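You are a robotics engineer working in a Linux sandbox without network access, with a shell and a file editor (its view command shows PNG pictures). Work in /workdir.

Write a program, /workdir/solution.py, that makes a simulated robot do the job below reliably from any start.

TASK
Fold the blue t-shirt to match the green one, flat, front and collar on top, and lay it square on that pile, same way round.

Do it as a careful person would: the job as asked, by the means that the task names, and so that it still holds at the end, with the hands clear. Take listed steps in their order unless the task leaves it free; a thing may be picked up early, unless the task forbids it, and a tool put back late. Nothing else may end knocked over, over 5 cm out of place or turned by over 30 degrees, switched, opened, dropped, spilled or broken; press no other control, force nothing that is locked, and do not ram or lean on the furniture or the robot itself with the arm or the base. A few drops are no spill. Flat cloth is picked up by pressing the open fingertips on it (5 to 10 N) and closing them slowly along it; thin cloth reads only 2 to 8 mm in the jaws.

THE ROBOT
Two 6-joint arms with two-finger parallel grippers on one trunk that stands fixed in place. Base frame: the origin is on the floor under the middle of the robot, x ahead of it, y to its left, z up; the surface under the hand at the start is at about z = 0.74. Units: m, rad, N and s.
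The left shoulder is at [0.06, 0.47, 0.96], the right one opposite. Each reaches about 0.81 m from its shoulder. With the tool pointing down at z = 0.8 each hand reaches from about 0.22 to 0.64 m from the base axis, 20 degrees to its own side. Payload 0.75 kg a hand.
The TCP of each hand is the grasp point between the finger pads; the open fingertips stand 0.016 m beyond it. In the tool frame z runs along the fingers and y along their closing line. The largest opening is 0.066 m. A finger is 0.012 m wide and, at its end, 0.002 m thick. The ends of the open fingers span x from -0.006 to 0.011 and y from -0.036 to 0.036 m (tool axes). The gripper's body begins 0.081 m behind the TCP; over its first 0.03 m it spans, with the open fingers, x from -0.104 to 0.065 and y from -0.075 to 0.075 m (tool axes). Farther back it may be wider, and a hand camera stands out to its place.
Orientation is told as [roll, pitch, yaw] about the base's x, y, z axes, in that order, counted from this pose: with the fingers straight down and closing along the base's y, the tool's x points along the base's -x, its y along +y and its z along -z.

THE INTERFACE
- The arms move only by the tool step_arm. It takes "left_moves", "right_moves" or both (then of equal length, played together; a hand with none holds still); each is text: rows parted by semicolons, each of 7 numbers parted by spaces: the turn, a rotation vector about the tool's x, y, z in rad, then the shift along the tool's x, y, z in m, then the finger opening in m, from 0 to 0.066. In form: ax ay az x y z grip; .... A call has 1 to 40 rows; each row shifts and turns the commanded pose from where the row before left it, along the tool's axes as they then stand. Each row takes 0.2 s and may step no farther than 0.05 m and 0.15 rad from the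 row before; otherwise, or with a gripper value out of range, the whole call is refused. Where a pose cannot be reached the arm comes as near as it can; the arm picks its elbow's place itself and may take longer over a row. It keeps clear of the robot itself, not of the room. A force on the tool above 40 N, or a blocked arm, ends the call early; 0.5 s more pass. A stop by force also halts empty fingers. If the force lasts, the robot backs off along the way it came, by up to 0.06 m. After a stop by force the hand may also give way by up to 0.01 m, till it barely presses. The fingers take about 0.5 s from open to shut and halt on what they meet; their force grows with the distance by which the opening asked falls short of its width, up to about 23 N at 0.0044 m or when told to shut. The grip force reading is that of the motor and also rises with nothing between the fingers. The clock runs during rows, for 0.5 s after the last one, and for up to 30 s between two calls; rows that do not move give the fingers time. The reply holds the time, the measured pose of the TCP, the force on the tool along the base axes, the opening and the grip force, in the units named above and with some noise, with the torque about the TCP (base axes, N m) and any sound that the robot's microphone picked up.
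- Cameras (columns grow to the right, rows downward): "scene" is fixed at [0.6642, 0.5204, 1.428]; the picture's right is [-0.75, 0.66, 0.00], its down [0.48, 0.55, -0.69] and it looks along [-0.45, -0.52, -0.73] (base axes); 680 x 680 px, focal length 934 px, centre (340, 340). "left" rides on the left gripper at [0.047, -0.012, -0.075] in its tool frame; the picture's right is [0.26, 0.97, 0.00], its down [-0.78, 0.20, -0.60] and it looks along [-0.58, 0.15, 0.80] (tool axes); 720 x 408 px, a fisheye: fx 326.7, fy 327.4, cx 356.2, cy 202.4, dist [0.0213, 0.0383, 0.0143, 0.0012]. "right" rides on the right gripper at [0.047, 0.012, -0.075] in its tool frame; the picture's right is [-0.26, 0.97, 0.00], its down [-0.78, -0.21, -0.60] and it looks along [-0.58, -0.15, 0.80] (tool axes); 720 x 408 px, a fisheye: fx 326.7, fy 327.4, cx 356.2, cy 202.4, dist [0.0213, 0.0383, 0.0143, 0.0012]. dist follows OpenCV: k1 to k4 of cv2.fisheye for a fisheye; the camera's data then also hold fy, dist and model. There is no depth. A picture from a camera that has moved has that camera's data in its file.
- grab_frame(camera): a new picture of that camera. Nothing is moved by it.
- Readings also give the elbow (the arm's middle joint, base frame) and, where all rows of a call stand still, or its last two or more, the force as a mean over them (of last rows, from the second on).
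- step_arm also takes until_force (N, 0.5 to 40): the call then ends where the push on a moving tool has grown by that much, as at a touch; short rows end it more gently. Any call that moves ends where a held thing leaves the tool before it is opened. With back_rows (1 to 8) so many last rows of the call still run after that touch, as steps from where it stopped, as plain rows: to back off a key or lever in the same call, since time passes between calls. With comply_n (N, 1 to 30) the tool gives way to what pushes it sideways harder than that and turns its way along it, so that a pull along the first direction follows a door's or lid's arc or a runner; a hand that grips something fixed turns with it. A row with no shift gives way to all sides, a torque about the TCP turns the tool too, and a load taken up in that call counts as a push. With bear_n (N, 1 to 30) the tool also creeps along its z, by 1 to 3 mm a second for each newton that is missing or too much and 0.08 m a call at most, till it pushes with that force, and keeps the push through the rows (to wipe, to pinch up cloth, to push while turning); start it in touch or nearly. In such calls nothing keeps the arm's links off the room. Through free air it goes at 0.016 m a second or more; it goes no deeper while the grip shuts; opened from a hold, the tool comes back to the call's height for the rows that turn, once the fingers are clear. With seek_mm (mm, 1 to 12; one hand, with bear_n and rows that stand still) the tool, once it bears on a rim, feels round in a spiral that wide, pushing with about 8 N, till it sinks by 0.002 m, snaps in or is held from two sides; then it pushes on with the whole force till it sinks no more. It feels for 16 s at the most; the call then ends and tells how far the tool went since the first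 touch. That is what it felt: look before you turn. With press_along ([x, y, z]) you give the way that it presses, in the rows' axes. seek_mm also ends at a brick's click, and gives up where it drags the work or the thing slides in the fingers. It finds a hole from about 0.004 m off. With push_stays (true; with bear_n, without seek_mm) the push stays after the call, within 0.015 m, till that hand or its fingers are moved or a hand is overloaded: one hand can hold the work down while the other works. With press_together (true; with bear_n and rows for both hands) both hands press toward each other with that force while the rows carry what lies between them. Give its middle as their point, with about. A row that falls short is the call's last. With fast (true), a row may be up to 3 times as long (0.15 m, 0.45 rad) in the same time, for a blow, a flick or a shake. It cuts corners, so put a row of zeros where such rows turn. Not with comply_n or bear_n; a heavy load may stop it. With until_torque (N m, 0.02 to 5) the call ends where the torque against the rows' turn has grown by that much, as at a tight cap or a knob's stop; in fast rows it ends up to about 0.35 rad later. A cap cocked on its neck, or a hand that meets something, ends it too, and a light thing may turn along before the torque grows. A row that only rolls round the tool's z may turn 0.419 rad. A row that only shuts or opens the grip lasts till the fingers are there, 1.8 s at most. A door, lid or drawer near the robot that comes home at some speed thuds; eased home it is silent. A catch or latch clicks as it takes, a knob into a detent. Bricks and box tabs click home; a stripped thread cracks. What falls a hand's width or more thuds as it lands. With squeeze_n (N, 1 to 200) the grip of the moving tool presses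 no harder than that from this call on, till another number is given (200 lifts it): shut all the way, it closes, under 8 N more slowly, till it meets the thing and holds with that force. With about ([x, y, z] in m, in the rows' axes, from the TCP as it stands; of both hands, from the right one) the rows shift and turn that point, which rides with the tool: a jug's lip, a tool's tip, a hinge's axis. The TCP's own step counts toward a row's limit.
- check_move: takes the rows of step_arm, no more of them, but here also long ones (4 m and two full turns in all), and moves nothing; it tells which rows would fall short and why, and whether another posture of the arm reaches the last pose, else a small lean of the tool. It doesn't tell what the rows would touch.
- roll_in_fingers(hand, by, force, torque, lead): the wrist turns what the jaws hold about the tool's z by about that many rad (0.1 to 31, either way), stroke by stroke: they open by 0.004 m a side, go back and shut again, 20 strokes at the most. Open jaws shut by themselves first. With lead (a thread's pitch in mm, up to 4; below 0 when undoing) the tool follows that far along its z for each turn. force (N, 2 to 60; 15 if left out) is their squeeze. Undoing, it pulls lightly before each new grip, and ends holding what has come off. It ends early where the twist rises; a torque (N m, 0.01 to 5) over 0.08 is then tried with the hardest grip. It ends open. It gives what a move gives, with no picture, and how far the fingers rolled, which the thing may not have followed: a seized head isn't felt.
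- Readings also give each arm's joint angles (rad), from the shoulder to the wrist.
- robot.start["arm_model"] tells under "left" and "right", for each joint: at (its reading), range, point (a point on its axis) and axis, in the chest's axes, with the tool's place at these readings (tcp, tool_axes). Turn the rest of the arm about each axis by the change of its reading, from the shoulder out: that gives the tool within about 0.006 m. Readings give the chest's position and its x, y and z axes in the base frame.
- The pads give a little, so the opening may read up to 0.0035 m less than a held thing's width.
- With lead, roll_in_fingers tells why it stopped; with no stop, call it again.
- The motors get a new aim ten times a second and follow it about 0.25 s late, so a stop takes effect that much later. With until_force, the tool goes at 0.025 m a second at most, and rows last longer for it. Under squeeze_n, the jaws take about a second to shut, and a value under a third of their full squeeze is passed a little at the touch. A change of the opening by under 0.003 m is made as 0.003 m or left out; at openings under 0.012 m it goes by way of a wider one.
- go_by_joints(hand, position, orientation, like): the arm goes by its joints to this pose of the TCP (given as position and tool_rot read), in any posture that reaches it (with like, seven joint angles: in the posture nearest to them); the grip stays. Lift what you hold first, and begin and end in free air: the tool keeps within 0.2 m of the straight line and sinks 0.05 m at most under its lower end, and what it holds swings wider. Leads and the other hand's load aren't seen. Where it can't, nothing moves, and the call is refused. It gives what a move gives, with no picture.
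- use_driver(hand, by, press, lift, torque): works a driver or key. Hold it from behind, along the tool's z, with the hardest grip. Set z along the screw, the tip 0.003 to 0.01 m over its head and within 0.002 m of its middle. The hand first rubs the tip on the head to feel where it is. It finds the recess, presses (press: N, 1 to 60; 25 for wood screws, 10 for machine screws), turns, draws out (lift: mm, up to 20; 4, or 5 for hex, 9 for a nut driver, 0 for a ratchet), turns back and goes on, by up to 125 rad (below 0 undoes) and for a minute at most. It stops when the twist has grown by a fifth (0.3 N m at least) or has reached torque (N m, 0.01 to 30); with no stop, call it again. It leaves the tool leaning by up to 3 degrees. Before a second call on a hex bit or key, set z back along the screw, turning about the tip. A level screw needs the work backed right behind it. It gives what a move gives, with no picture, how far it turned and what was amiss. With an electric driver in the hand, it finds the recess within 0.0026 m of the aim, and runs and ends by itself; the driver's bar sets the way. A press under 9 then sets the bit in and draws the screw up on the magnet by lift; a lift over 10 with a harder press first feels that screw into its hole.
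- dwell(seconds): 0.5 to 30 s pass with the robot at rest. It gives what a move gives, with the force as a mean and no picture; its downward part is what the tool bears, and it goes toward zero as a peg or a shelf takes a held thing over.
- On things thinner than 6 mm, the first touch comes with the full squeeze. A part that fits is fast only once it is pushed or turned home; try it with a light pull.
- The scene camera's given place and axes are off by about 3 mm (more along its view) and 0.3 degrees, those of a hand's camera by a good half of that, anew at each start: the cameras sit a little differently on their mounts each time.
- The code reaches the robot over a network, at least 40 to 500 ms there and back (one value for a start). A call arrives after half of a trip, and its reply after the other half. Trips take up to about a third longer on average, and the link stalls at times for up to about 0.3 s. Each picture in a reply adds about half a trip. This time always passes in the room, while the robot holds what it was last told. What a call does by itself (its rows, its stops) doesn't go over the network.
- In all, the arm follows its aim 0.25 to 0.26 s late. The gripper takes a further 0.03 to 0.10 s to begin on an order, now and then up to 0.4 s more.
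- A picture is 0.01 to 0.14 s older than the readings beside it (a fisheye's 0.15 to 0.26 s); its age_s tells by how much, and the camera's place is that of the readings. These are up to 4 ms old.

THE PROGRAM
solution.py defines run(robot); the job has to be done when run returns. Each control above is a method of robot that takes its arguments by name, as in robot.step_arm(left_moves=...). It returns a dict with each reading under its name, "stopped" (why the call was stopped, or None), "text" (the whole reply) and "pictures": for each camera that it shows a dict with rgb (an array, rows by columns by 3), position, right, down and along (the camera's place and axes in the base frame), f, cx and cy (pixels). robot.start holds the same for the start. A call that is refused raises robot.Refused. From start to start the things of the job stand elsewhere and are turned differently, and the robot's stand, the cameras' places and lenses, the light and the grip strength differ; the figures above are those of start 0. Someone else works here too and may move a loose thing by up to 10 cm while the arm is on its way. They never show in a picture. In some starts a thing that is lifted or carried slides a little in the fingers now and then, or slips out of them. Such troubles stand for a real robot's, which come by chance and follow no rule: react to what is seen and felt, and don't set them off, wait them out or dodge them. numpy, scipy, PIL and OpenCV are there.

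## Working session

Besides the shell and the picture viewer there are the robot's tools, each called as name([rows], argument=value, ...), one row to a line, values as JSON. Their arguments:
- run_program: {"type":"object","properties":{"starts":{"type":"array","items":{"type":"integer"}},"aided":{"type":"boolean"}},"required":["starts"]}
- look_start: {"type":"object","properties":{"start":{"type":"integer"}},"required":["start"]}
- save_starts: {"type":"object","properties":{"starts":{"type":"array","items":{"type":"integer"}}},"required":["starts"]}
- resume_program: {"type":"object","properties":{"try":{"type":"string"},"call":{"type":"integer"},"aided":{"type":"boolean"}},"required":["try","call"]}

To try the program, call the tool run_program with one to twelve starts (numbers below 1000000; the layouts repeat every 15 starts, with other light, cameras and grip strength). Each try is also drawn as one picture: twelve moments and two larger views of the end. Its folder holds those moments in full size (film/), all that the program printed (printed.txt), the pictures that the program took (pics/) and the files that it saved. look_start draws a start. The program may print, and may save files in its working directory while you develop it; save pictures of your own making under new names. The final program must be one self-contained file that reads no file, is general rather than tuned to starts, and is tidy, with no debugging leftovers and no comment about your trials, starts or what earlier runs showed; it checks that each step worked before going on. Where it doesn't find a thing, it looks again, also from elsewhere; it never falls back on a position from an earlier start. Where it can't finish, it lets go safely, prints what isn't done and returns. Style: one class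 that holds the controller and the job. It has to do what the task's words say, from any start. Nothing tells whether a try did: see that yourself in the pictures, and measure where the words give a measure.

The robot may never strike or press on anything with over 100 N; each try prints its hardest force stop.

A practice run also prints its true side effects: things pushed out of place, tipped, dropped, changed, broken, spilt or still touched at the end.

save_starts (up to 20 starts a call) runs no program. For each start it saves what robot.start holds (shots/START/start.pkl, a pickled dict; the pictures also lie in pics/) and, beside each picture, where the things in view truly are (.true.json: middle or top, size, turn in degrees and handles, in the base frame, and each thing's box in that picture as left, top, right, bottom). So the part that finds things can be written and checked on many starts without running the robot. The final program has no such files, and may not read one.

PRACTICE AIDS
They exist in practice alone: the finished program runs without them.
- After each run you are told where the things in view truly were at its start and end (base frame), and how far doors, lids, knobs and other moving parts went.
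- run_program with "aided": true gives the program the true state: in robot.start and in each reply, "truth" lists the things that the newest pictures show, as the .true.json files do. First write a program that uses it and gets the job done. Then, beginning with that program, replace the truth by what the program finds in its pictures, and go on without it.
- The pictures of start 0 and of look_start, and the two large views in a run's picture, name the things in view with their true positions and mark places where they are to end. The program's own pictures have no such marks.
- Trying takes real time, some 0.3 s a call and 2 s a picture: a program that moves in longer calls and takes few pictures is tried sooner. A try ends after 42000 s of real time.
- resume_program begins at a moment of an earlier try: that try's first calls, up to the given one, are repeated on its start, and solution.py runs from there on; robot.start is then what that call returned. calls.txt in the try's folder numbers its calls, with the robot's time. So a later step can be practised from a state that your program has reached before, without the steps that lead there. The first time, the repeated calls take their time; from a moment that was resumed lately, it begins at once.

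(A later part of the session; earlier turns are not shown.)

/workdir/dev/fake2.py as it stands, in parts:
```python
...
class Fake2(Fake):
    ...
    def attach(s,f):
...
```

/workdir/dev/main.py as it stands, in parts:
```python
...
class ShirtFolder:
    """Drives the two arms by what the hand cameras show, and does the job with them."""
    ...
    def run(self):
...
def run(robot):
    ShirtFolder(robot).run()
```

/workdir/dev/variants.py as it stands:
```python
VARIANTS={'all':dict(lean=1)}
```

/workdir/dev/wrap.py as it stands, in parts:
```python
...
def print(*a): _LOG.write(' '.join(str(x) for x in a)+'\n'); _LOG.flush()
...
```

View /tmp/a.png

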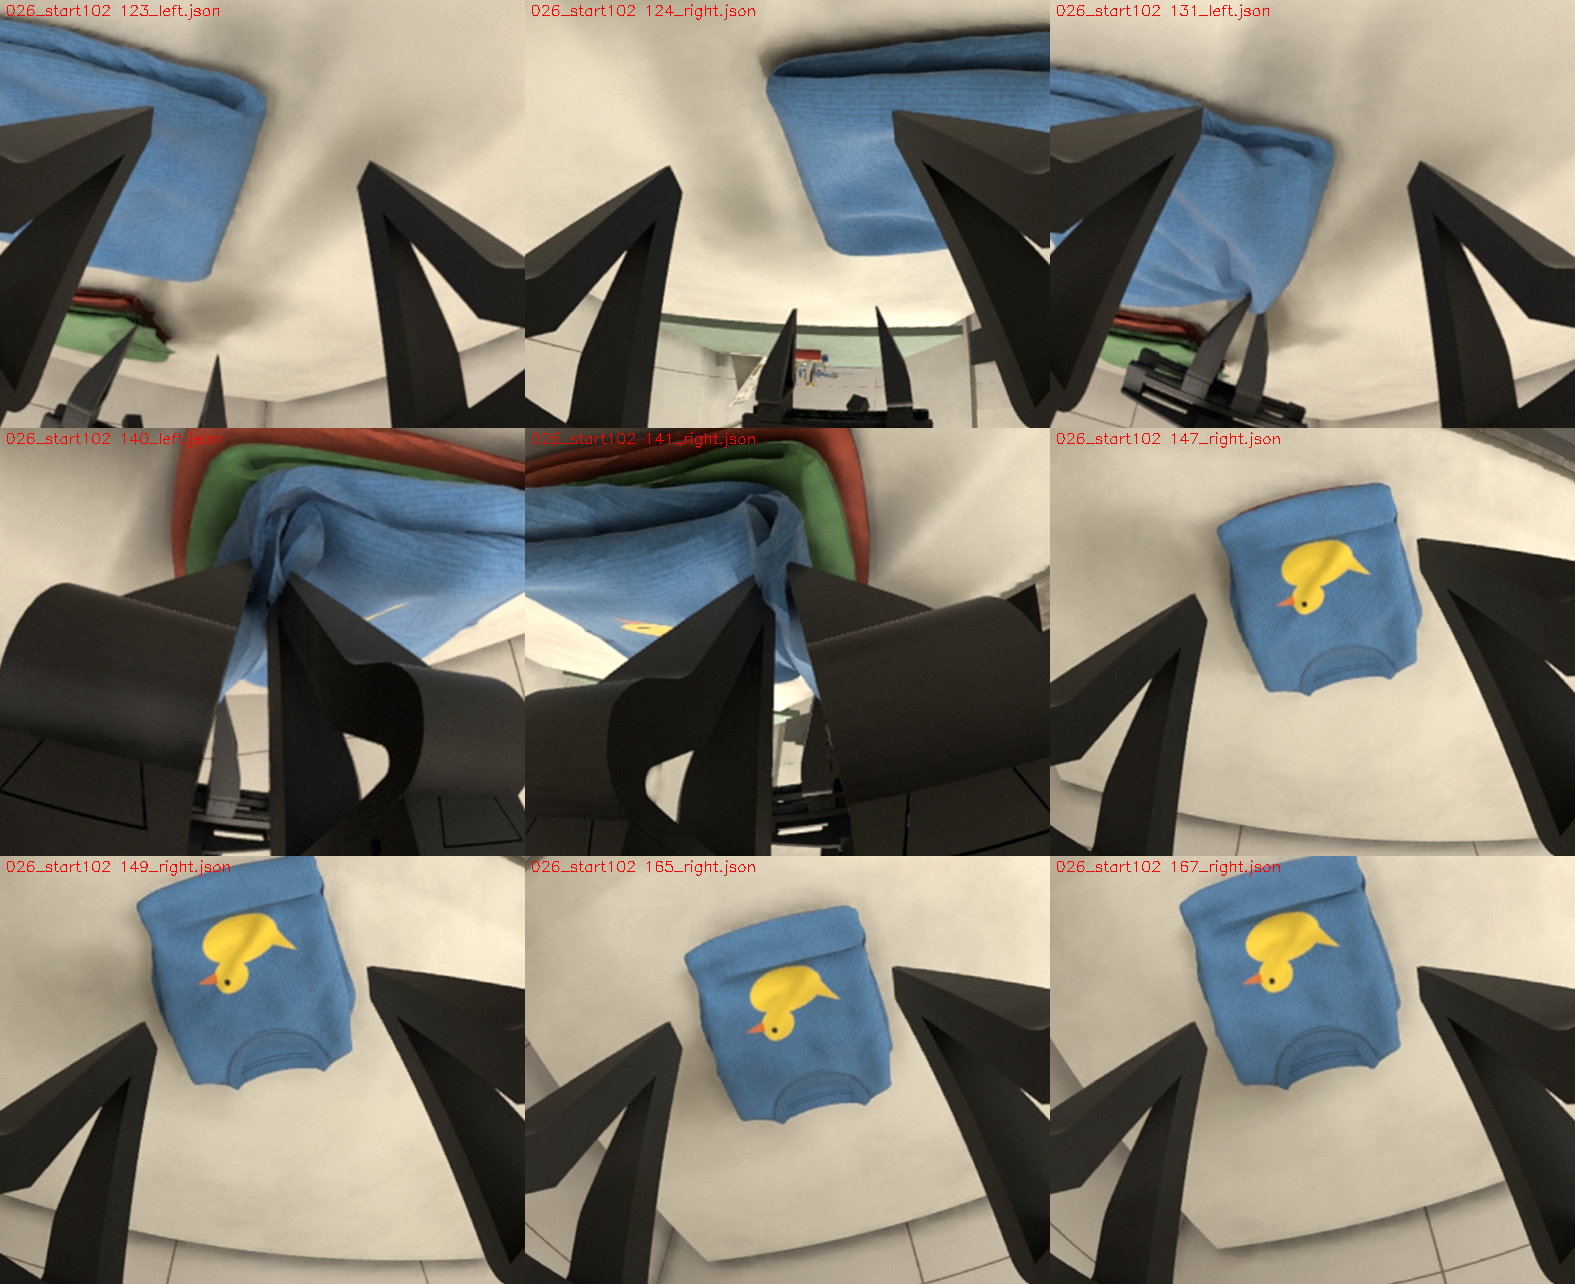

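run_program(starts=[108,109,110,111,112,113,114,115,116,117,118,119])

```text
start 108: the program ran to its end; ended at 203 s after 121 calls; force stops 0; side effects: none; picture: runs/027_start108/film.png
truly, at the start (base frame, m): blue t-shirt middle [0.435, 0.184, 0.742], its own corners (two of the hem, then the upper outer ends) [[0.193, 0.033, 0.742], [0.215, 0.365, 0.742], [0.566, 0.428, 0.743], [0.533, -0.076, 0.743]], the middle of its top edge [0.637, 0.17, 0.742], 100% lying open; folded green t-shirt middle [0.457, -0.265, 0.771], turned -112.0 degrees; folded red t-shirt middle [0.451, -0.268, 0.75], turned -115.0 degrees
truly, at the end (base frame, m): blue t-shirt middle [0.445, -0.252, 0.795], its own corners (two of the hem, then the upper outer ends) [[0.532, -0.255, 0.796], [0.481, -0.367, 0.791], [0.49, -0.219, 0.797], [0.462, -0.312, 0.803]], the middle of its top edge [0.557, -0.295, 0.783], 29% lying open; folded green t-shirt middle [0.465, -0.263, 0.771], turned -115.0 degrees; folded red t-shirt middle [0.465, -0.255, 0.75], turned -112.0 degrees

start 109: the program ran to its end; ended at 232 s after 115 calls; force stops 0; side effects: none; picture: runs/027_start109/film.png
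truly, at the start (base frame, m): blue t-shirt middle [0.481, 0.144, 0.742], its own corners (two of the hem, then the upper outer ends) [[0.291, -0.069, 0.742], [0.219, 0.256, 0.742], [0.538, 0.416, 0.743], [0.648, -0.077, 0.743]], the middle of its top edge [0.679, 0.188, 0.742], 100% lying open; folded green t-shirt middle [0.378, -0.325, 0.771], turned -99.0 degrees; folded red t-shirt middle [0.375, -0.339, 0.75], turned -101.0 degrees
truly, at the end (base frame, m): blue t-shirt middle [0.348, -0.315, 0.795], its own corners (two of the hem, then the upper outer ends) [[0.446, -0.302, 0.787], [0.417, -0.399, 0.783], [0.385, -0.27, 0.791], [0.384, -0.351, 0.802]], the middle of its top edge [0.464, -0.333, 0.783], 29% lying open; folded green t-shirt middle [0.375, -0.321, 0.771], turned -102.0 degrees; folded red t-shirt middle [0.376, -0.326, 0.75], turned -102.0 degrees

start 110: the program ran to its end; ended at 313 s after 138 calls; force stops 0; side effects: none; picture: runs/027_start110/film.png
truly, at the start (base frame, m): blue t-shirt middle [0.427, -0.062, 0.742], its own corners (two of the hem, then the upper outer ends) [[0.185, -0.212, 0.742], [0.207, 0.12, 0.742], [0.559, 0.182, 0.743], [0.524, -0.321, 0.743]], the middle of its top edge [0.629, -0.075, 0.742], 100% lying open; folded green t-shirt middle [0.44, -0.46, 0.771], turned -59.0 degrees; folded red t-shirt middle [0.442, -0.471, 0.75], turned -62.0 degrees
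truly, at the end (base frame, m): blue t-shirt middle [0.425, -0.462, 0.796], its own corners (two of the hem, then the upper outer ends) [[0.493, -0.404, 0.786], [0.527, -0.456, 0.788], [0.432, -0.386, 0.798], [0.473, -0.502, 0.792]], the middle of its top edge [0.532, -0.403, 0.783], 27% lying open; folded green t-shirt middle [0.439, -0.45, 0.771], turned -60.0 degrees; folded red t-shirt middle [0.441, -0.454, 0.75], turned -61.0 degrees

start 111: the program ran to its end; ended at 249 s after 124 calls; force stops 0; side effects: none; picture: runs/027_start111/film.png
truly, at the start (base frame, m): blue t-shirt middle [0.441, 0.127, 0.742], its own corners (two of the hem, then the upper outer ends) [[0.216, -0.048, 0.742], [0.203, 0.284, 0.742], [0.546, 0.384, 0.743], [0.566, -0.12, 0.743]], the middle of its top edge [0.644, 0.135, 0.742], 100% lying open
truly, at the end (base frame, m): blue t-shirt middle [0.454, -0.35, 0.794], its own corners (two of the hem, then the upper outer ends) [[0.526, -0.266, 0.787], [0.551, -0.42, 0.793], [0.465, -0.303, 0.792], [0.528, -0.371, 0.798]], the middle of its top edge [0.569, -0.314, 0.783], 30% lying open; folded green t-shirt middle [0.467, -0.35, 0.771], turned -74.0 degrees; folded red t-shirt middle [0.466, -0.346, 0.75], turned -75.0 degrees

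start 112: the program ran to its end; ended at 226 s after 121 calls; force stops 0; side effects: none; picture: runs/027_start112/film.png
truly, at the start (base frame, m): blue t-shirt middle [0.43, 0.061, 0.742], its own corners (two of the hem, then the upper outer ends) [[0.186, -0.085, 0.742], [0.213, 0.246, 0.742], [0.565, 0.304, 0.743], [0.524, -0.199, 0.743]], the middle of its top edge [0.632, 0.045, 0.742], 100% lying open
truly, at the end (base frame, m): blue t-shirt middle [0.426, -0.392, 0.796], its own corners (two of the hem, then the upper outer ends) [[0.518, -0.386, 0.79], [0.511, -0.449, 0.79], [0.459, -0.347, 0.797], [0.46, -0.462, 0.805]], the middle of its top edge [0.536, -0.429, 0.783], 26% lying open; folded green t-shirt middle [0.456, -0.399, 0.771], turned -103.0 degrees; folded red t-shirt middle [0.456, -0.405, 0.75], turned -103.0 degrees

start 113: the program ran to its end; ended at 246 s after 130 calls; force stops 0; side effects: none; picture: runs/027_start113/film.png
truly, at the start (base frame, m): blue t-shirt middle [0.516, 0.193, 0.742], its own corners (two of the hem, then the upper outer ends) [[0.298, 0.01, 0.742], [0.273, 0.342, 0.742], [0.612, 0.453, 0.743], [0.65, -0.05, 0.743]], the middle of its top edge [0.718, 0.209, 0.742], 100% lying open; folded green t-shirt middle [0.4, -0.335, 0.771], turned -88.0 degrees
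truly, at the end (base frame, m): blue t-shirt middle [0.377, -0.32, 0.795], its own corners (two of the hem, then the upper outer ends) [[0.468, -0.272, 0.787], [0.446, -0.388, 0.79], [0.417, -0.263, 0.795], [0.432, -0.377, 0.802]], the middle of its top edge [0.502, -0.307, 0.783], 28% lying open; folded green t-shirt middle [0.403, -0.32, 0.771], turned -88.0 degrees; folded red t-shirt middle [0.406, -0.317, 0.75], turned -88.0 degrees

start 114: the program ran to its end; ended at 237 s after 123 calls; force stops 0; side effects: none; picture: runs/027_start114/film.png
truly, at the start (base frame, m): blue t-shirt middle [0.513, 0.174, 0.742], its own corners (two of the hem, then the upper outer ends) [[0.281, 0.008, 0.742], [0.282, 0.341, 0.742], [0.628, 0.426, 0.743], [0.627, -0.079, 0.743]], the middle of its top edge [0.716, 0.174, 0.742], 100% lying open; folded green t-shirt middle [0.441, -0.314, 0.771], turned -87.0 degrees; folded red t-shirt middle [0.442, -0.321, 0.75], turned -90.0 degrees
truly, at the end (base frame, m): blue t-shirt middle [0.435, -0.311, 0.794], its own corners (two of the hem, then the upper outer ends) [[0.536, -0.232, 0.79], [0.504, -0.372, 0.791], [0.476, -0.27, 0.788], [0.518, -0.324, 0.786]], the middle of its top edge [0.555, -0.318, 0.781], 31% lying open; folded green t-shirt middle [0.438, -0.311, 0.771], turned -88.0 degrees; folded red t-shirt middle [0.442, -0.31, 0.75], turned -88.0 degrees

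start 115: the program ran to its end; ended at 230 s after 128 calls; force stops 0; side effects: none; picture: runs/027_start115/film.png
truly, at the start (base frame, m): blue t-shirt middle [0.453, 0.169, 0.742], its own corners (two of the hem, then the upper outer ends) [[0.184, 0.075, 0.742], [0.278, 0.395, 0.742], [0.635, 0.378, 0.743], [0.491, -0.105, 0.743]], the middle of its top edge [0.647, 0.112, 0.742], 100% lying open; folded green t-shirt middle [0.421, -0.257, 0.771], turned -89.0 degrees; folded red t-shirt middle [0.42, -0.266, 0.75], turned -92.0 degrees
truly, at the end (base frame, m): blue t-shirt middle [0.403, -0.255, 0.795], its own corners (two of the hem, then the upper outer ends) [[0.503, -0.206, 0.787], [0.506, -0.324, 0.787], [0.441, -0.2, 0.794], [0.431, -0.282, 0.796]], the middle of its top edge [0.516, -0.248, 0.783], 27% lying open; folded green t-shirt middle [0.416, -0.256, 0.771], turned -93.0 degrees; folded red t-shirt middle [0.417, -0.259, 0.75], turned -93.0 degrees

start 116: the program ran to its end; ended at 250 s after 131 calls; force stops 0; side effects: none; picture: runs/027_start116/film.png
truly, at the start (base frame, m): blue t-shirt middle [0.481, 0.118, 0.742], its own corners (two of the hem, then the upper outer ends) [[0.224, -0.006, 0.742], [0.282, 0.322, 0.742], [0.638, 0.347, 0.743], [0.551, -0.15, 0.743]], the middle of its top edge [0.681, 0.083, 0.742], 100% lying open; folded green t-shirt middle [0.454, -0.301, 0.771], turned -109.0 degrees; folded red t-shirt middle [0.449, -0.306, 0.75], turned -112.0 degrees
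truly, at the end (base frame, m): blue t-shirt middle [0.436, -0.294, 0.795], its own corners (two of the hem, then the upper outer ends) [[0.564, -0.252, 0.791], [0.502, -0.392, 0.788], [0.487, -0.266, 0.797], [0.482, -0.357, 0.798]], the middle of its top edge [0.535, -0.346, 0.783], 29% lying open; folded green t-shirt middle [0.449, -0.294, 0.771], turned -112.0 degrees; folded red t-shirt middle [0.446, -0.291, 0.75], turned -112.0 degrees

start 117: the program ran to its end; ended at 263 s after 123 calls; force stops 0; side effects: none; picture: runs/027_start117/film.png
truly, at the start (base frame, m): blue t-shirt middle [0.502, 0.112, 0.742], its own corners (two of the hem, then the upper outer ends) [[0.288, -0.075, 0.742], [0.256, 0.256, 0.742], [0.591, 0.374, 0.742], [0.641, -0.128, 0.743]], the middle of its top edge [0.704, 0.132, 0.742], 100% lying open; folded green t-shirt middle [0.514, -0.313, 0.771], turned -92.0 degrees; folded red t-shirt middle [0.513, -0.324, 0.75], turned -95.0 degrees
truly, at the end (base frame, m): blue t-shirt middle [0.504, -0.307, 0.795], its own corners (two of the hem, then the upper outer ends) [[0.596, -0.254, 0.787], [0.578, -0.39, 0.788], [0.549, -0.258, 0.79], [0.547, -0.339, 0.805]], the middle of its top edge [0.623, -0.313, 0.783], 29% lying open; folded green t-shirt middle [0.515, -0.31, 0.771], turned -93.0 degrees; folded red t-shirt middle [0.517, -0.307, 0.75], turned -94.0 degrees

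start 118: the program ran to its end; ended at 217 s after 122 calls; force stops 0; side effects: none; picture: runs/027_start118/film.png
truly, at the start (base frame, m): blue t-shirt middle [0.467, 0.211, 0.742], its own corners (two of the hem, then the upper outer ends) [[0.217, 0.075, 0.742], [0.258, 0.405, 0.742], [0.612, 0.447, 0.743], [0.55, -0.053, 0.743]], the middle of its top edge [0.668, 0.186, 0.742], 100% lying open; folded green t-shirt middle [0.394, -0.259, 0.771], turned -84.0 degrees; folded red t-shirt middle [0.396, -0.264, 0.75], turned -87.0 degrees
truly, at the end (base frame, m): blue t-shirt middle [0.375, -0.259, 0.795], its own corners (two of the hem, then the upper outer ends) [[0.465, -0.215, 0.787], [0.47, -0.31, 0.793], [0.402, -0.215, 0.791], [0.42, -0.276, 0.791]], the middle of its top edge [0.489, -0.244, 0.783], 28% lying open; folded green t-shirt middle [0.394, -0.254, 0.771], turned -83.0 degrees; folded red t-shirt middle [0.396, -0.25, 0.75], turned -84.0 degrees

start 119: the program ran to its end; ended at 249 s after 121 calls; force stops 0; side effects: none; picture: runs/027_start119/film.png
truly, at the start (base frame, m): blue t-shirt middle [0.435, 0.058, 0.742], its own corners (two of the hem, then the upper outer ends) [[0.206, -0.112, 0.742], [0.201, 0.221, 0.742], [0.545, 0.312, 0.743], [0.554, -0.193, 0.743]], the middle of its top edge [0.638, 0.061, 0.742], 100% lying open; folded green t-shirt middle [0.456, -0.423, 0.771], turned -105.0 degrees; folded red t-shirt middle [0.452, -0.431, 0.75], turned -108.0 degrees
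truly, at the end (base frame, m): blue t-shirt middle [0.428, -0.399, 0.795], its own corners (two of the hem, then the upper outer ends) [[0.522, -0.386, 0.787], [0.503, -0.466, 0.787], [0.48, -0.352, 0.792], [0.447, -0.442, 0.8]], the middle of its top edge [0.544, -0.433, 0.783], 27% lying open; folded green t-shirt middle [0.446, -0.406, 0.771], turned -108.0 degrees; folded red t-shirt middle [0.445, -0.409, 0.75], turned -108.0 degrees
```

```bash
cd /workdir/dev; export PYTHONPATH=.:$PYTHONPATH; cat > ends/027.txt <<'E'
108 0.445 -0.252 0.557 -0.295 0.465 -0.263 -115
109 0.348 -0.315 0.464 -0.333 0.375 -0.321 -102
110 0.425 -0.462 0.532 -0.403 0.439 -0.45 -60
111 0.454 -0.35 0.569 -0.314 0.467 -0.35 -74
112 0.426 -0.392 0.536 -0.429 0.456 -0.399 -103
113 0.377 -0.32 0.502 -0.307 0.403 -0.32 -88
114 0.435 -0.311 0.555 -0.318 0.438 -0.311 -88
115 0.403 -0.255 0.516 -0.248 0.416 -0.256 -93
116 0.436 -0.294 0.535 -0.346 0.449 -0.294 -112
117 0.504 -0.307 0.623 -0.313 0.515 -0.31 -93
118 0.375 -0.259 0.489 -0.244 0.394 -0.254 -83
119 0.428 -0.399 0.544 -0.433 0.446 -0.406 -108
E
grep -H . ../runs/027_*/printed.txt; python3 un.py 027; python3 prof.py 027
```

```text
108 size 235x198 (body 180) edges far -8 near +14 L +4 R +4 | turn -1.1 fill 0.87 out 13 | neck u 97 v +10 off-middle +10 | mid [-23.   2.] cam [1. 0.]
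109 size 229x202 (body 193) edges far -16 near +16 L +4 R +10 | turn -0.0 fill 0.89 out 4 | neck u 90 v +7 off-middle +10 | mid [-28.   0.] cam [-11.  -5.]
110 size 228x177 (body 172) edges far -2 near +0 L -12 R +0 | turn -0.0 fill 0.92 out 3 | neck u 104 v -6 off-middle +1 | mid [-18.  -3.] cam [-7. -3.]
111 size 234x203 (body 190) edges far +4 near +2 L +10 R +4 | turn -0.0 fill 0.87 out 8 | neck u 108 v +6 off-middle +4 | mid [-12.   4.] cam [1. 7.]
112 size 228x179 (body 172) edges far -18 near +18 L -8 R -2 | turn -0.0 fill 0.91 out 4 | neck u 85 v -11 off-middle -9 | mid [-31.   0.] cam [-7.  5.]
113 size 240x191 (body 178) edges far -6 near +16 L -0 R +2 | turn -0.0 fill 0.87 out 11 | neck u 99 v +10 off-middle +11 | mid [-26.   1.] cam [-3. -1.]
114 size 244x211 (body 193) edges far +14 near +2 L +10 R +12 | turn -4.9 fill 0.87 out 10 | neck u 117 v -11 off-middle -11 | mid [-3.  0.] cam [ 3. -3.]
115 size 226x190 (body 176) edges far -4 near +0 L +4 R -2 | turn -0.0 fill 0.88 out 8 | neck u 99 v +13 off-middle +10 | mid [-13.   0.] cam [-3. -5.]
116 size 231x206 (body 192) edges far -2 near +4 L +4 R +12 | turn -3.0 fill 0.88 out 9 | neck u 99 v -16 off-middle -12 | mid [-12.  -5.] cam [ 3. -1.]
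117 size 234x195 (body 182) edges far +2 near +2 L +4 R +2 | turn -0.0 fill 0.89 out 8 | neck u 108 v +3 off-middle +2 | mid [-11.   2.] cam [6. 4.]
118 size 231x189 (body 182) edges far -8 near +10 L -2 R +2 | turn -0.0 fill 0.91 out 4 | neck u 96 v -2 off-middle -0 | mid [-19.  -3.] cam [2. 2.]
119 size 236x182 (body 174) edges far -0 near +8 L -2 R -4 | turn +2.2 fill 0.91 out 3 | neck u 102 v +5 off-middle +4 | mid [-19.   1.] cam [-6.  6.]
027 108 L [87 89 90 85 85 89] R [ 88  96 103  98  90  89] max 193
027 109 L [91 93 95 94 94 93] R [85 93 98 98 99 94] max 194
027 110 L [81 85 84 86 85 83] R [83 88 88 86 85 85] max 174
027 111 L [97 96 93 92 89 90] R [89 94 99 99 93 89] max 196
027 112 L [94 95 93 89 86 84] R [80 82 82 82 80 80] max 177
027 113 L [81 84 85 84 82 84] R [ 90  93  94 102  95  85] max 187
027 114 L [114 111 110 104  95  91] R [90 96 96 93 91 89] max 210
027 115 L [84 86 85 83 81 79] R [ 93 100  97  92  88  81] max 186
027 116 L [109 110 111 103  96  89] R [89 91 92 89 87 84] max 203
027 117 L [93 94 94 90 86 88] R [90 96 97 94 91 85] max 191
027 118 L [92 93 93 91 89 89] R [87 91 93 91 88 88] max 186
027 119 L [88 88 89 87 84 84] R [84 87 88 87 85 83] max 177
027 MEAN L [93. 94. 94. 91. 88. 87.] R [87. 92. 94. 93. 89. 86.] sd [[10.0, 8.0, 8.0, 7.0, 5.0, 4.0], [4.0, 5.0, 6.0, 6.0, 5.0, 4.0]] max 190.0 10.0
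```

View /tmp/a.png

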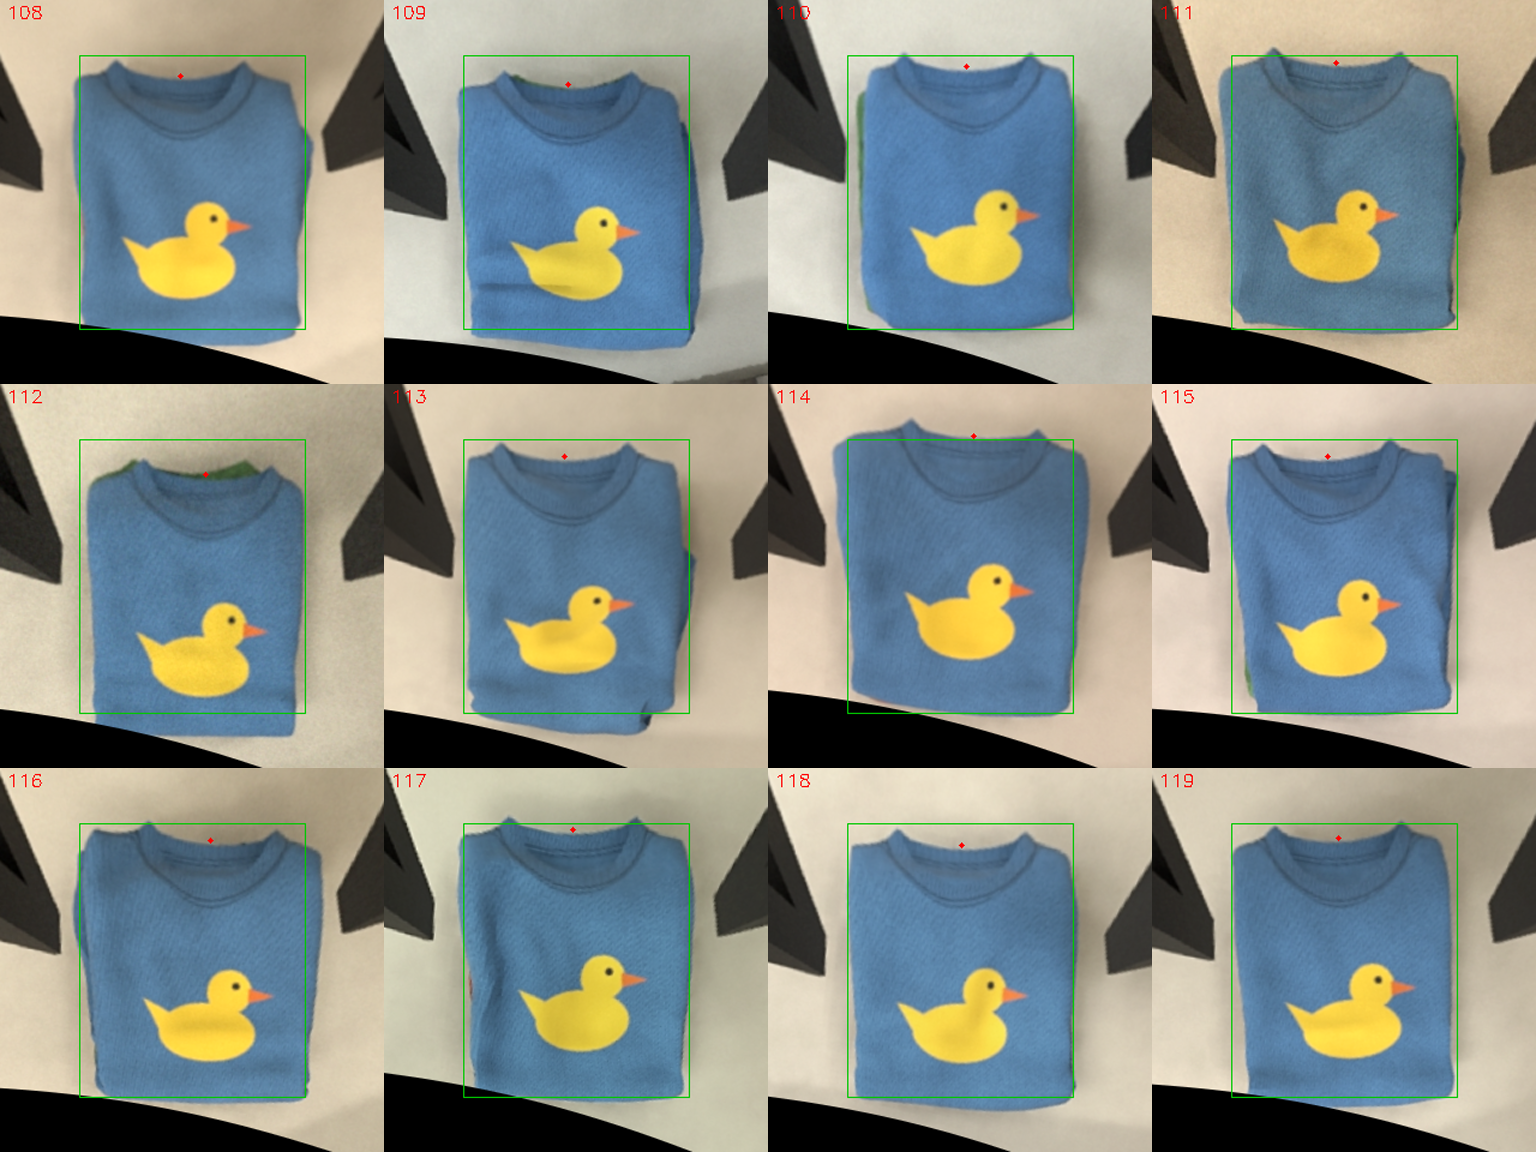

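```bash
cd /workdir/dev; cat dry.sh mk.sh; ls; wc -l dry*.py; cat dry.py | head -150
```

```text
#!/bin/bash
# dry.sh "starts A" "starts B"
mkdir -p /tmp/f1 /tmp/f2; rm -f /tmp/f?/*
(cd /tmp/f1; timeout 570 python /workdir/dev/fake2.py $1 > out.txt 2>&1 & cd /tmp/f2; timeout 570 python /workdir/dev/fake2.py $2 > out.txt 2>&1; wait)
cat /tmp/f?/out.txt | cut -c1-200; grep -hE "Not done|Traceback|SHORT" /tmp/f?/log.txt
#!/bin/bash
cd /workdir/dev; (cat main.py; echo; cat keys.py variants.py wrap.py) > ../solution.py
base.py
base2.py
base3.py
base4.py
base5.py
cal.py
cal2.py
cal3.py
calres.py
close.py
col.py
crease.py
cv.py
dry.sh
e1.py
e10.py
e2.py
e3.py
e4.py
e5.py
e6.py
e7.py
e8.py
e9.py
ed.py
ends
fake.py
fake2.py
feas.py
feat.py
fin.py
fin2.py
flap.py
geo.py
hang.py
hem2.py
hem3.py
hem4.py
hem5.py
hemend.py
hemtr.py
hemv.py
hs.py
hs2.py
hv.py
hv2.py
hv3.py
hv4.py
hyp.py
keys.py
lg.py
log.pkl
log.txt
main.py
main15.py
main16.py
main17.py
main18.py
main19.py
main20.py
main21.py
main22.py
main23.py
main24.py
main25.py
main26.py
mism.py
mk.sh
ov.py
p1.py
p2.py
pg.py
pk.py
pk2.py
plan.py
prof.py
push.py
recv.py
reg.py
replay.py
ret.py
ret2.py
ret3.py
score.py
sheet.py
show.py
side.py
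sil.py
sil2.py
sil3.py
sil4.py
sil5.py
st.py
stage.py
stage2.py
tab.py
tp.py
un.py
variants.py
wrap.py
wv.py
wv2.pywc: 'dry*.py': No such file or directory
cat: dry.py: No such file or directory
```

```bash
cd /workdir/dev; cat fake.py; echo ------; cat fake2.py
```

```text
# kinematic stand-in for the robot: checks row limits, joint ranges, hand clearance and counts time
import numpy as np, pickle, json, sys, os
from scipy.spatial.transform import Rotation as Rot
from geo import load_start
R0=np.diag([-1.,1.,-1.]); J=[0,1,3,4,5,6]
class Arm:
    def __init__(s,m):
        s.at=np.array(m['at'])[J]; s.rng=np.array(m['range'])[J]; s.pt=np.array(m['point'])[J]+[0,0,0.96]; s.ax=np.array(m['axis'])[J]
        s.tcp=np.array(m['tcp'])+[0,0,0.96]; s.R=np.array(m['tool_axes']).T; s.q=s.at.copy()
    def fk(s,q):
        R=np.eye(3); t=np.zeros(3); A=[]; P=[]
        for i in range(6):
            A.append(R@s.ax[i]); P.append(R@s.pt[i]+t)
            Q=Rot.from_rotvec(s.ax[i]*(q[i]-s.at[i])).as_matrix(); t=t+R@(s.pt[i]-Q@s.pt[i]); R=R@Q
        return R@s.tcp+t,R@s.R,np.array(A),np.array(P)
    def ik(s,p,R):
        q=s.q.copy()
        for _ in range(25):
            x,Q,A,P=s.fk(q); e=np.r_[p-x,0.2*Rot.from_matrix(R@Q.T).as_rotvec()]
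            if np.linalg.norm(e)<3e-4: break
            Jm=np.vstack([np.cross(A,x-P).T,0.2*A.T]); q=np.clip(q+np.clip(Jm.T@np.linalg.solve(Jm@Jm.T+1e-5*np.eye(6),e),-.3,.3),*s.rng.T)
        dq=np.abs(q-s.q).max(); s.q=q; s.P=P; return np.linalg.norm(e),dq
def hull(p,R):
    pts=[(x,y,z) for x in(-0.012,0.012) for y in np.linspace(-0.075,0.075,5) for z in(-0.081,-0.11)]+[(x,y,z) for x in(-0.104,-0.07,0.065) for y in(-0.012,0.012) for z in(-0.081,-0.11,-0.13)]+[(x,y,z) for x in(-0.03,0.03) for y in(-0.03,0.03) for z in(-0.15,-0.19,-0.22)]
    return p+np.array(pts)@R.T
class Fake:
    class Refused(Exception): pass
    def __init__(s,i):
        s.i=i; s.start,T=load_start(i); T={**load_start((i+15)%30)[1],**T}; s.start['truth']=list(T.values()); s.t=0; s.said={}
        s.p={h:np.array(s.start[h+'_position']) for h in('left','right')}; s.R={h:Rot.from_euler('xyz',s.start[h+'_tool_rot']).as_matrix()@R0 for h in s.p}; s.g={h:.066 for h in s.p}
        s.arm={h:Arm(s.start['arm_model'][h]) for h in s.p}; s.fake=True
    def rep(s):
        r=dict(s.start); r['time_s']=round(s.t,1); r.pop('truth')
        for h in s.p: r[h+'_position']=s.p[h].tolist(); r[h+'_tool_rot']=Rot.from_matrix(s.R[h]@R0).as_euler('xyz').tolist(); r[h+'_opening']=max(s.g[h],0.004)
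        return r
    def warn(s,k,*a):
        if s.t-s.said.get(k,-9)>1.0: print('!!',s.i,f't={s.t:.1f}',k,*a)
        s.said[k]=s.t
    def step_arm(s,left_moves=None,right_moves=None,fast=False,**kw):
        k=3 if fast else 1
        M={h:[np.array(r.split(),float) for r in m.split(';')] for h,m in(('left',left_moves),('right',right_moves)) if m}
        n=len(next(iter(M.values()))); assert n<=40 and all(len(m)==n for m in M.values())
        for i in range(n):
            s.t+=0.2
            for h,m in M.items():
                r=m[i]; assert np.linalg.norm(r[:3])<=0.15*k and np.linalg.norm(r[3:6])<=0.05*k and 0<=r[6]<=0.066,r
                if np.abs(r[:6]).max()<1e-6 and abs(r[6]-s.g[h])>0.002 and h==list(M)[0]: s.t+=1.0
                s.p[h]=s.p[h]+s.R[h]@r[3:6]; s.R[h]=s.R[h]@Rot.from_rotvec(r[:3]).as_matrix(); s.g[h]=r[6]
                e,dq=s.arm[h].ik(s.p[h],s.R[h]); q=s.arm[h].q; H=hull(s.p[h],s.R[h])
                if e>0.003: s.warn('reach '+h,s.p[h].round(3),round(e,3),np.degrees(q).round())
                elif dq>0.45: s.warn('jump '+h,s.p[h].round(3),np.degrees(q).round())
                if ((H[:,0]<0.178)&(H[:,2]<0.845)).any(): s.warn('platform '+h,s.p[h].round(3))
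                if H[:,2].min()<0.755: s.warn('low '+h,s.p[h].round(3),H[:,2].min().round(3))
            d=np.linalg.norm(hull(s.p['left'],s.R['left'])[:,None]-hull(s.p['right'],s.R['right'])[None],axis=-1).min()
            if d<0.04: s.warn('hands',round(d,3),s.p['left'].round(3),s.p['right'].round(3))
        s.t+=0.7; return s.rep()
    def grab_frame(s,camera): s.t+=0.25; return s.rep()
    def check_move(s,**k): return {}
if __name__=='__main__':
    sys.path.insert(0,'/workdir'); import solution
    for i in sys.argv[1:]: f=Fake(int(i)); solution.run(f); print(i,'time',round(f.t))
------
# kinematic stand-in with drawn pictures; the cloth does what the program expects of it, with noise
import sys,importlib,numpy as np,cv2,time
from fake import *
from geo import rays,camR
sys.path.insert(0,'/workdir')
import solution as S
class Fake2(Fake):
    def __init__(s,i):
        super().__init__(i); s.rng=np.random.default_rng(i); T={o['name'].split()[-2]:o for o in s.start['truth']}; s.start.pop('truth')
        c=np.array(T['blue']['own_corners'])[:,:2]; d=c[2]+c[1]-c[3]-c[0]
        s.blue=np.r_[(c[0]+c[1])/2,np.arctan2(d[1],d[0])-np.pi/2,[np.nan]*6]; s.bz=0.742
        P=[(.499,-.256,7),(.572,-.359,-22),(.411,-.404,8),(.457,-.265,-22),(.378,-.325,-9),(.44,-.46,31),(.468,-.355,14),(.467,-.42,-12),(.40,-.335,2),(.441,-.314,3),(.421,-.257,1),(.454,-.301,-19),(.514,-.313,-2),(.394,-.259,6),(.456,-.423,-15)][i%15]
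        g=np.r_[0,0,0,S.FOLDED,S.FOLDED]; s.green=S.carried(g,S.box(g)[0],np.array([P[0],P[1],np.radians(P[2])]))
        s.dq={h:s.rng.normal(size=6)*np.radians([.9,.4,.4,2.5,1.3,3]) for h in s.p}; s.cam={}
        for c,p in s.start['pictures'].items():
            H,W=p['rgb'].shape[:2]; r=rays(p,np.stack(np.meshgrid(np.arange(W),np.arange(H)),-1)).astype(np.float32)
            if c=='scene': s.cam[c]=(r,None,None,None); continue
            m=cv2.morphologyEx((p['rgb'].max(-1)<0.3*np.percentile(p['rgb'],95)).astype(np.uint8),cv2.MORPH_CLOSE,np.ones((9,9)))>0; m[:95]=False
            s.cam[c]=(r,s.R[c].T@(p['position']-s.p[c]),s.R[c].T@camR(p),m)
    def rep(s): s.start['truth']=0; r=super().rep(); s.start.pop('truth'); r['text']=''; return r
    def grab_frame(s,camera):
        s.t+=0.15; r,c0,R0_,m=s.cam[camera]; p=dict(s.start['pictures'][camera]); C,R=p['position'],camR(p)
        if m is not None:
            h=camera; a=s.arm[h]; x0,Q0=a.fk(a.q)[:2]; x1,Q1=a.fk(a.q+s.dq[h])[:2]; Q=Q1@Q0.T@s.R[h]; x=s.p[h]+x1-x0
            C,R=x+Q@c0,Q@R0_; Rr=s.R[h]@R0_; p.update(position=s.p[h]+s.R[h]@c0,right=Rr[:,0],down=Rr[:,1],along=Rr[:,2])
        d=r@R.T.astype(np.float32); im=np.empty(r.shape,np.uint8); im[:]=(200,190,170)
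        for shape,z,col in sorted(((s.green,0.777,(84,115,72)),(s.blue,s.bz,(80,115,145))),key=lambda t:t[1]):
            k=(z-C[2])/np.minimum(d[...,2],-0.01); M=cv2.fillPoly(np.zeros((1200,1800),np.uint8),[np.round((S.outline(shape)[:,::-1]+[0.9,0])*16000).astype(np.int32)],1,shift=4)
            im[cv2.remap(M,((C[1]+d[...,1]*k+0.9)*1000).astype(np.float32),((C[0]+d[...,0]*k)*1000).astype(np.float32),cv2.INTER_NEAREST)>0]=col
        if m is not None: im[m]=(35,33,30)
        p['rgb']=im; s.pic=im; return {'pictures':{camera:p}}
    def noisy(s,sh,k=1):
        m=np.r_[S.outline(sh).mean(0),0]; return S.carried(sh,m,m+s.rng.normal(size=3)*[.006,.006,.04]*k)
    def attach(s,f):
        s.f=f; fb,fp,pp=f.find_blue,f.find_pile,f.push_pile
        def find_blue(g,*a,**k):
            if S._TAG[0]!='cal': s.blue=s.noisy(g); s.bz=0.752 if S.is_packet(g) else 0.745
            return fb(g,*a,**k)
        def push_pile(fr,size,goal):
            r=pp(fr,size,goal); r2=r+s.rng.normal(size=3)*[.006,.006,.04]; s.green=S.carried(s.green,fr,r2)
            if s.bz>0.78: s.blue=S.carried(s.blue,fr,r2)
            return r
        def find_pile(g,colour=S.GREEN,*a,**k):
            if colour==S.BLUE and s.bz<0.78: s.blue=s.noisy(g); s.bz=0.792
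            return fp(g,colour,*a,**k)
        f.find_blue,f.find_pile,f.push_pile=find_blue,find_pile,push_pile
if __name__=='__main__':
    for i in sys.argv[1:]:
        f=Fake2(int(i)); t=time.time(); S.print('=====',i,{h:np.degrees(d).round(1).tolist() for h,d in f.dq.items()},f.blue[:3],S.box(f.green)[0]); S._TAG[0]='start'; S.run(f); print(i,'time',round(f.t),'cpu',round(time.time()-t))
```

```bash
cd /workdir/dev; export PYTHONPATH=.:$PYTHONPATH; nproc; cat > faults.py <<'E'
# the clean program on the stand-in robot, with cameras, grip or arms failing from some moment on
import sys,traceback,numpy as np
import fake2
from fake2 import Fake2,S
class Faulty(Fake2):
    def __init__(s,i,kind,after): super().__init__(i); s.kind,s.after,s.n=kind,after,0
    def warn(s,*a): pass
    def grab_frame(s,camera):
        s.n+=1; r=super().grab_frame(camera); im=r['pictures'][camera]['rgb']
        if s.n>s.after:
            if s.kind=='table': im[:]=(200,190,170)
            if s.kind=='black': im[:]=0
            if s.kind=='blue': im[100:]=(80,115,145)
            if s.kind=='noise': im[:]=s.rng.integers(0,255,im.shape)
        return r
    def rep(s):
        r=super().rep(); r['stopped']=None
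        for h in s.p:
            r[h+'_opening']=max(s.g[h],0.0055)
            if s.kind=='empty' and s.n>s.after: r[h+'_opening']=s.g[h]
        if s.kind=='stop' and s.n>s.after: r['stopped']='force'
        return r
for job in sys.argv[1:]:
    i,kind,after=job.split(','); f=Faulty(int(i),kind,int(after)); c=S.ShirtFolder(f); fb=c.find_blue; f.attach(c); wrapped=c.find_blue; first=[1]
    def find_blue(g,*a,**k):
        if first: first.pop(); return fb(g,*a,**k)
        return wrapped(g,*a,**k)
    c.find_blue=find_blue; S._TAG=['x']
    print('==',job,end=' ',flush=True)
    try: c.run(); print('   returned; pictures',f.n,'t',round(f.t),'grip',{h:round(g,3) for h,g in f.g.items()},'z',[round(p[2],2) for p in f.p.values()],flush=True)
    except Exception: traceback.print_exc(file=sys.stdout)
E
(timeout 560 python3 faults.py 0,none,0 0,table,0 0,black,0 0,blue,0 0,noise,0 0,table,9 0,black,12 0,table,14 0,empty,0 0,stop,0 > /tmp/fa.txt 2>&1 & timeout 560 python3 faults.py 3,table,18 3,black,22 3,blue,24 3,table,27 3,table,33 3,black,38 3,empty,22 3,stop,20 > /tmp/fb.txt 2>&1; wait); cat /tmp/fa.txt /tmp/fb.txt
```

```text
2
== 0,none,0    returned; pictures 43 t 202 grip {'left': np.float64(0.066), 'right': np.float64(0.066)} z [np.float64(1.05), np.float64(1.05)]
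== 0,table,0 Not done: fold the sides in, fold the hem up, lay the shirt square on the pile (the flat blue shirt and the pile cannot be made out).
   returned; pictures 9 t 14 grip {'left': np.float64(0.066), 'right': np.float64(0.066)} z [np.float64(1.05), np.float64(1.05)]
== 0,black,0 Not done: fold the sides in, fold the hem up, lay the shirt square on the pile (the flat blue shirt and the pile cannot be made out).
   returned; pictures 9 t 14 grip {'left': np.float64(0.066), 'right': np.float64(0.066)} z [np.float64(1.05), np.float64(1.05)]
== 0,blue,0 Not done: fold the sides in, fold the hem up, lay the shirt square on the pile (the flat blue shirt and the pile cannot be made out).
   returned; pictures 9 t 14 grip {'left': np.float64(0.066), 'right': np.float64(0.066)} z [np.float64(1.05), np.float64(1.05)]
== 0,noise,0 Not done: fold the sides in, fold the hem up, lay the shirt square on the pile (the flat blue shirt and the pile cannot be made out).
   returned; pictures 9 t 14 grip {'left': np.float64(0.066), 'right': np.float64(0.066)} z [np.float64(1.05), np.float64(1.05)]
== 0,table,9 Not done: fold the sides in, fold the hem up, lay the shirt square on the pile (the pile cannot be made out).
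   returned; pictures 13 t 34 grip {'left': np.float64(0.066), 'right': np.float64(0.066)} z [np.float64(1.05), np.float64(1.05)]
== 0,black,12 Not done: fold the sides in, fold the hem up, lay the shirt square on the pile (the blue shirt does not lie as it should).
   returned; pictures 20 t 47 grip {'left': np.float64(0.066), 'right': np.float64(0.066)} z [np.float64(1.05), np.float64(1.05)]
== 0,table,14 Not done: fold the sides in, fold the hem up, lay the shirt square on the pile (the blue shirt does not lie as it should).
   returned; pictures 21 t 47 grip {'left': np.float64(0.066), 'right': np.float64(0.066)} z [np.float64(1.05), np.float64(1.05)]
== 0,empty,0 Not done: fold the sides in, fold the hem up, lay the shirt square on the pile (a side of the shirt could not be folded in).
   returned; pictures 53 t 214 grip {'left': np.float64(0.066), 'right': np.float64(0.066)} z [np.float64(1.05), np.float64(1.05)]
== 0,stop,0 Not done: lay the shirt square on the pile (the folded shirt keeps slipping out of the fingers).
   returned; pictures 47 t 233 grip {'left': np.float64(0.066), 'right': np.float64(0.066)} z [np.float64(1.05), np.float64(1.05)]
== 3,table,18 Not done: fold the sides in, fold the hem up, lay the shirt square on the pile (the blue shirt does not lie as it should).
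   returned; pictures 23 t 67 grip {'left': np.float64(0.066), 'right': np.float64(0.066)} z [np.float64(1.04), np.float64(1.05)]
== 3,black,22 Not done: fold the sides in, fold the hem up, lay the shirt square on the pile (the blue shirt does not lie as it should).
   returned; pictures 27 t 91 grip {'left': np.float64(0.066), 'right': np.float64(0.066)} z [np.float64(1.04), np.float64(1.05)]
== 3,blue,24 Not done: fold the hem up, lay the shirt square on the pile (the blue shirt does not lie as it should).
   returned; pictures 33 t 113 grip {'left': np.float64(0.066), 'right': np.float64(0.066)} z [np.float64(1.04), np.float64(1.05)]
== 3,table,27 Not done: fold the hem up, lay the shirt square on the pile (the blue shirt does not lie as it should).
   returned; pictures 33 t 112 grip {'left': np.float64(0.066), 'right': np.float64(0.066)} z [np.float64(1.04), np.float64(1.05)]
== 3,table,33 Not done: lay the shirt square on the pile (the pile cannot be made out).
   returned; pictures 37 t 159 grip {'left': np.float64(0.066), 'right': np.float64(0.066)} z [np.float64(1.04), np.float64(1.05)]
== 3,black,38 Not done: lay the shirt square on the pile, put the pile back (the pile cannot be made out).
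   returned; pictures 49 t 211 grip {'left': np.float64(0.066), 'right': np.float64(0.066)} z [np.float64(1.04), np.float64(1.05)]
== 3,empty,22 Not done: fold the hem up, lay the shirt square on the pile (the end of the folded shirt could not be pinched).
   returned; pictures 47 t 196 grip {'left': np.float64(0.066), 'right': np.float64(0.066)} z [np.float64(1.04), np.float64(1.05)]
== 3,stop,20 Not done: lay the shirt square on the pile (the folded shirt keeps slipping out of the fingers).
   returned; pictures 49 t 237 grip {'left': np.float64(0.066), 'right': np.float64(0.066)} z [np.float64(1.04), np.float64(1.05)]
```

```bash
cd /workdir; cmp solution.py dev/main26.py && cmp solution.py runs/027_start119/solution.py && cmp solution.py runs/026_start96/solution.py && echo "same file in both runs"; grep -nE "open\(|truth|pickle|imwrite|np\.load|np\.save|print\(|TODO|start [0-9]" solution.py; awk 'length>120' solution.py | wc -l; python3 -m pyflakes solution.py 2>&1 | head -3
for d in runs/026_* runs/027_*; do python3 - "$d" <<'E'
import sys,glob
d=sys.argv[1]; calls=[l.split()[-1] for l in open(d+'/calls.txt') if l[0].isdigit()]
cams=[p.split('_')[-1][0] for p in sorted(glob.glob(d+'/pics/*.json')) if '/000_' not in p and 'true' not in p]
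out='';k=0;n=0
for c in calls:
    if c=='grab_frame':
        out+=(str(n) if n else '')+cams[k].upper(); k+=1; n=0
    else: n+=1
print(d[5:].ljust(13),out[out.index('R1R')+3:] if 'R1R' in out else out)
E
done
```

```text
same file in both runs
1059:            print(f"Not done: {', '.join(self.to_do)} ({trouble}).")
0
python3.13: No module named pyflakes
026_start100  1LR4LR2LR7LR2LR7LR2LR4LR4LR4LR4LR2R1R5R1R2LR6LR4R1R5R1R
026_start101  1LR4LR2LR7LR2LR7LR2LR3LR4LR4LR4LR2R1R5R1R2LR6LR4R1R5R1R
026_start102  1LR2LR7LR2LR7LR2LR4LR4LR4LR4LR2R1R5R1R5R1R2LR5L7LR4R1R5R1R5R1R
026_start103  1LR4LR2LR7LR2LR7LR2LR3LR4LR4LR4LR2R1R5R1R2LR6LR4LR4R1R5R1R
026_start104  1LR4LR2LR7LR2LR7LR2LR3LR4LR4LR4LR2R1R5R1R2LR6LR4LR4R1R5R1R
026_start105  1LR2LR7LR2LR7LR2LR3LR4LR4LR4LR2R1R5R1R2LR6LR4LR8R1R5R1R
026_start106  1LR2LR7LR2LR7LR2LR4LR4LR4LR4LR2R1R5R1R5R1R2LR6LR4LR4R1R5R1R5R1R
026_start107  1LR2LR7LR2LR7LR2LR3LR4LR4LR4LR2R1R5R1R2LR6LR4R1R5R1R
026_start96   1LR4LR2LR7LR2LR7LR2LR3LR4LR4LR4LR2R1R5R1R2LR6LR4R1R5R1R
026_start97   1LR4LR2LR7LR2LR7LR2LR4LR4LR4LR4LR2R1R5R1R2LR6LR4LR4R1R5R1R
026_start98   1LR4LR2LR7LR2LR7LR2LR3LR4LR4LR4LR2R1R5R1R2LR6LR4R1R5R1R
026_start99   1LR2LR8LR2LR7LR2LR4LR4LR4LR4LR2R1R5R1R2LR7LR4R1R5R1R
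027_start108  1LR4LR2LR7LR2LR7LR2LR3LR4LR4LR4LR2R1R5R1R2LR6LR4R1R5R1R
027_start109  1LR2LR7LR2LR7LR2LR3LR4LR4LR4LR2R1R5R1R2LR6LR4R1R5R1R
027_start110  1LR4LR2LR8LR2LR7LR2LR3LR4LR4LR4LR2R1R5R1R5R1R2LR6LR4R1R5R1R5R1R
027_start111  1LR4LR2LR8LR2LR7LR2LR4LR4LR4LR4LR2R1R5R1R2LR7LR4R1R5R1R
027_start112  1LR4LR2LR7LR2LR7LR2LR3LR4LR4LR4LR2R1R5R1R2LR6LR4R1R5R1R
027_start113  1LR4LR2LR8LR2LR7LR2LR4LR4LR4LR4LR2R1R5R1R2LR7LR4LR4R1R5R1R
027_start114  1LR2LR8LR2LR7LR2LR4LR4LR4LR4LR2R1R5R1R2LR6LR4LR4R1R5R1R
027_start115  1LR4LR2LR8LR2LR7LR2LR3LR4LR4LR4LR2R1R5R1R2LR6LR4LR4R1R5R1R
027_start116  1LR4LR2LR7LR2LR7LR2LR3LR4LR4LR4LR2R1R5R1R2LR6LR4LR8R1R5R1R
027_start117  1LR2LR7LR2LR7LR2LR3LR4LR4LR4LR2R1R5R1R2LR6LR4R1R5R1R5R1R
027_start118  1LR4LR2LR8LR2LR7LR2LR3LR4LR4LR4LR2R1R5R1R2LR6LR4R1R5R1R
027_start119  1LR4LR2LR7LR2LR7LR2LR3LR4LR4LR4LR2R1R5R1R2LR6LR4R1R5R1R
```

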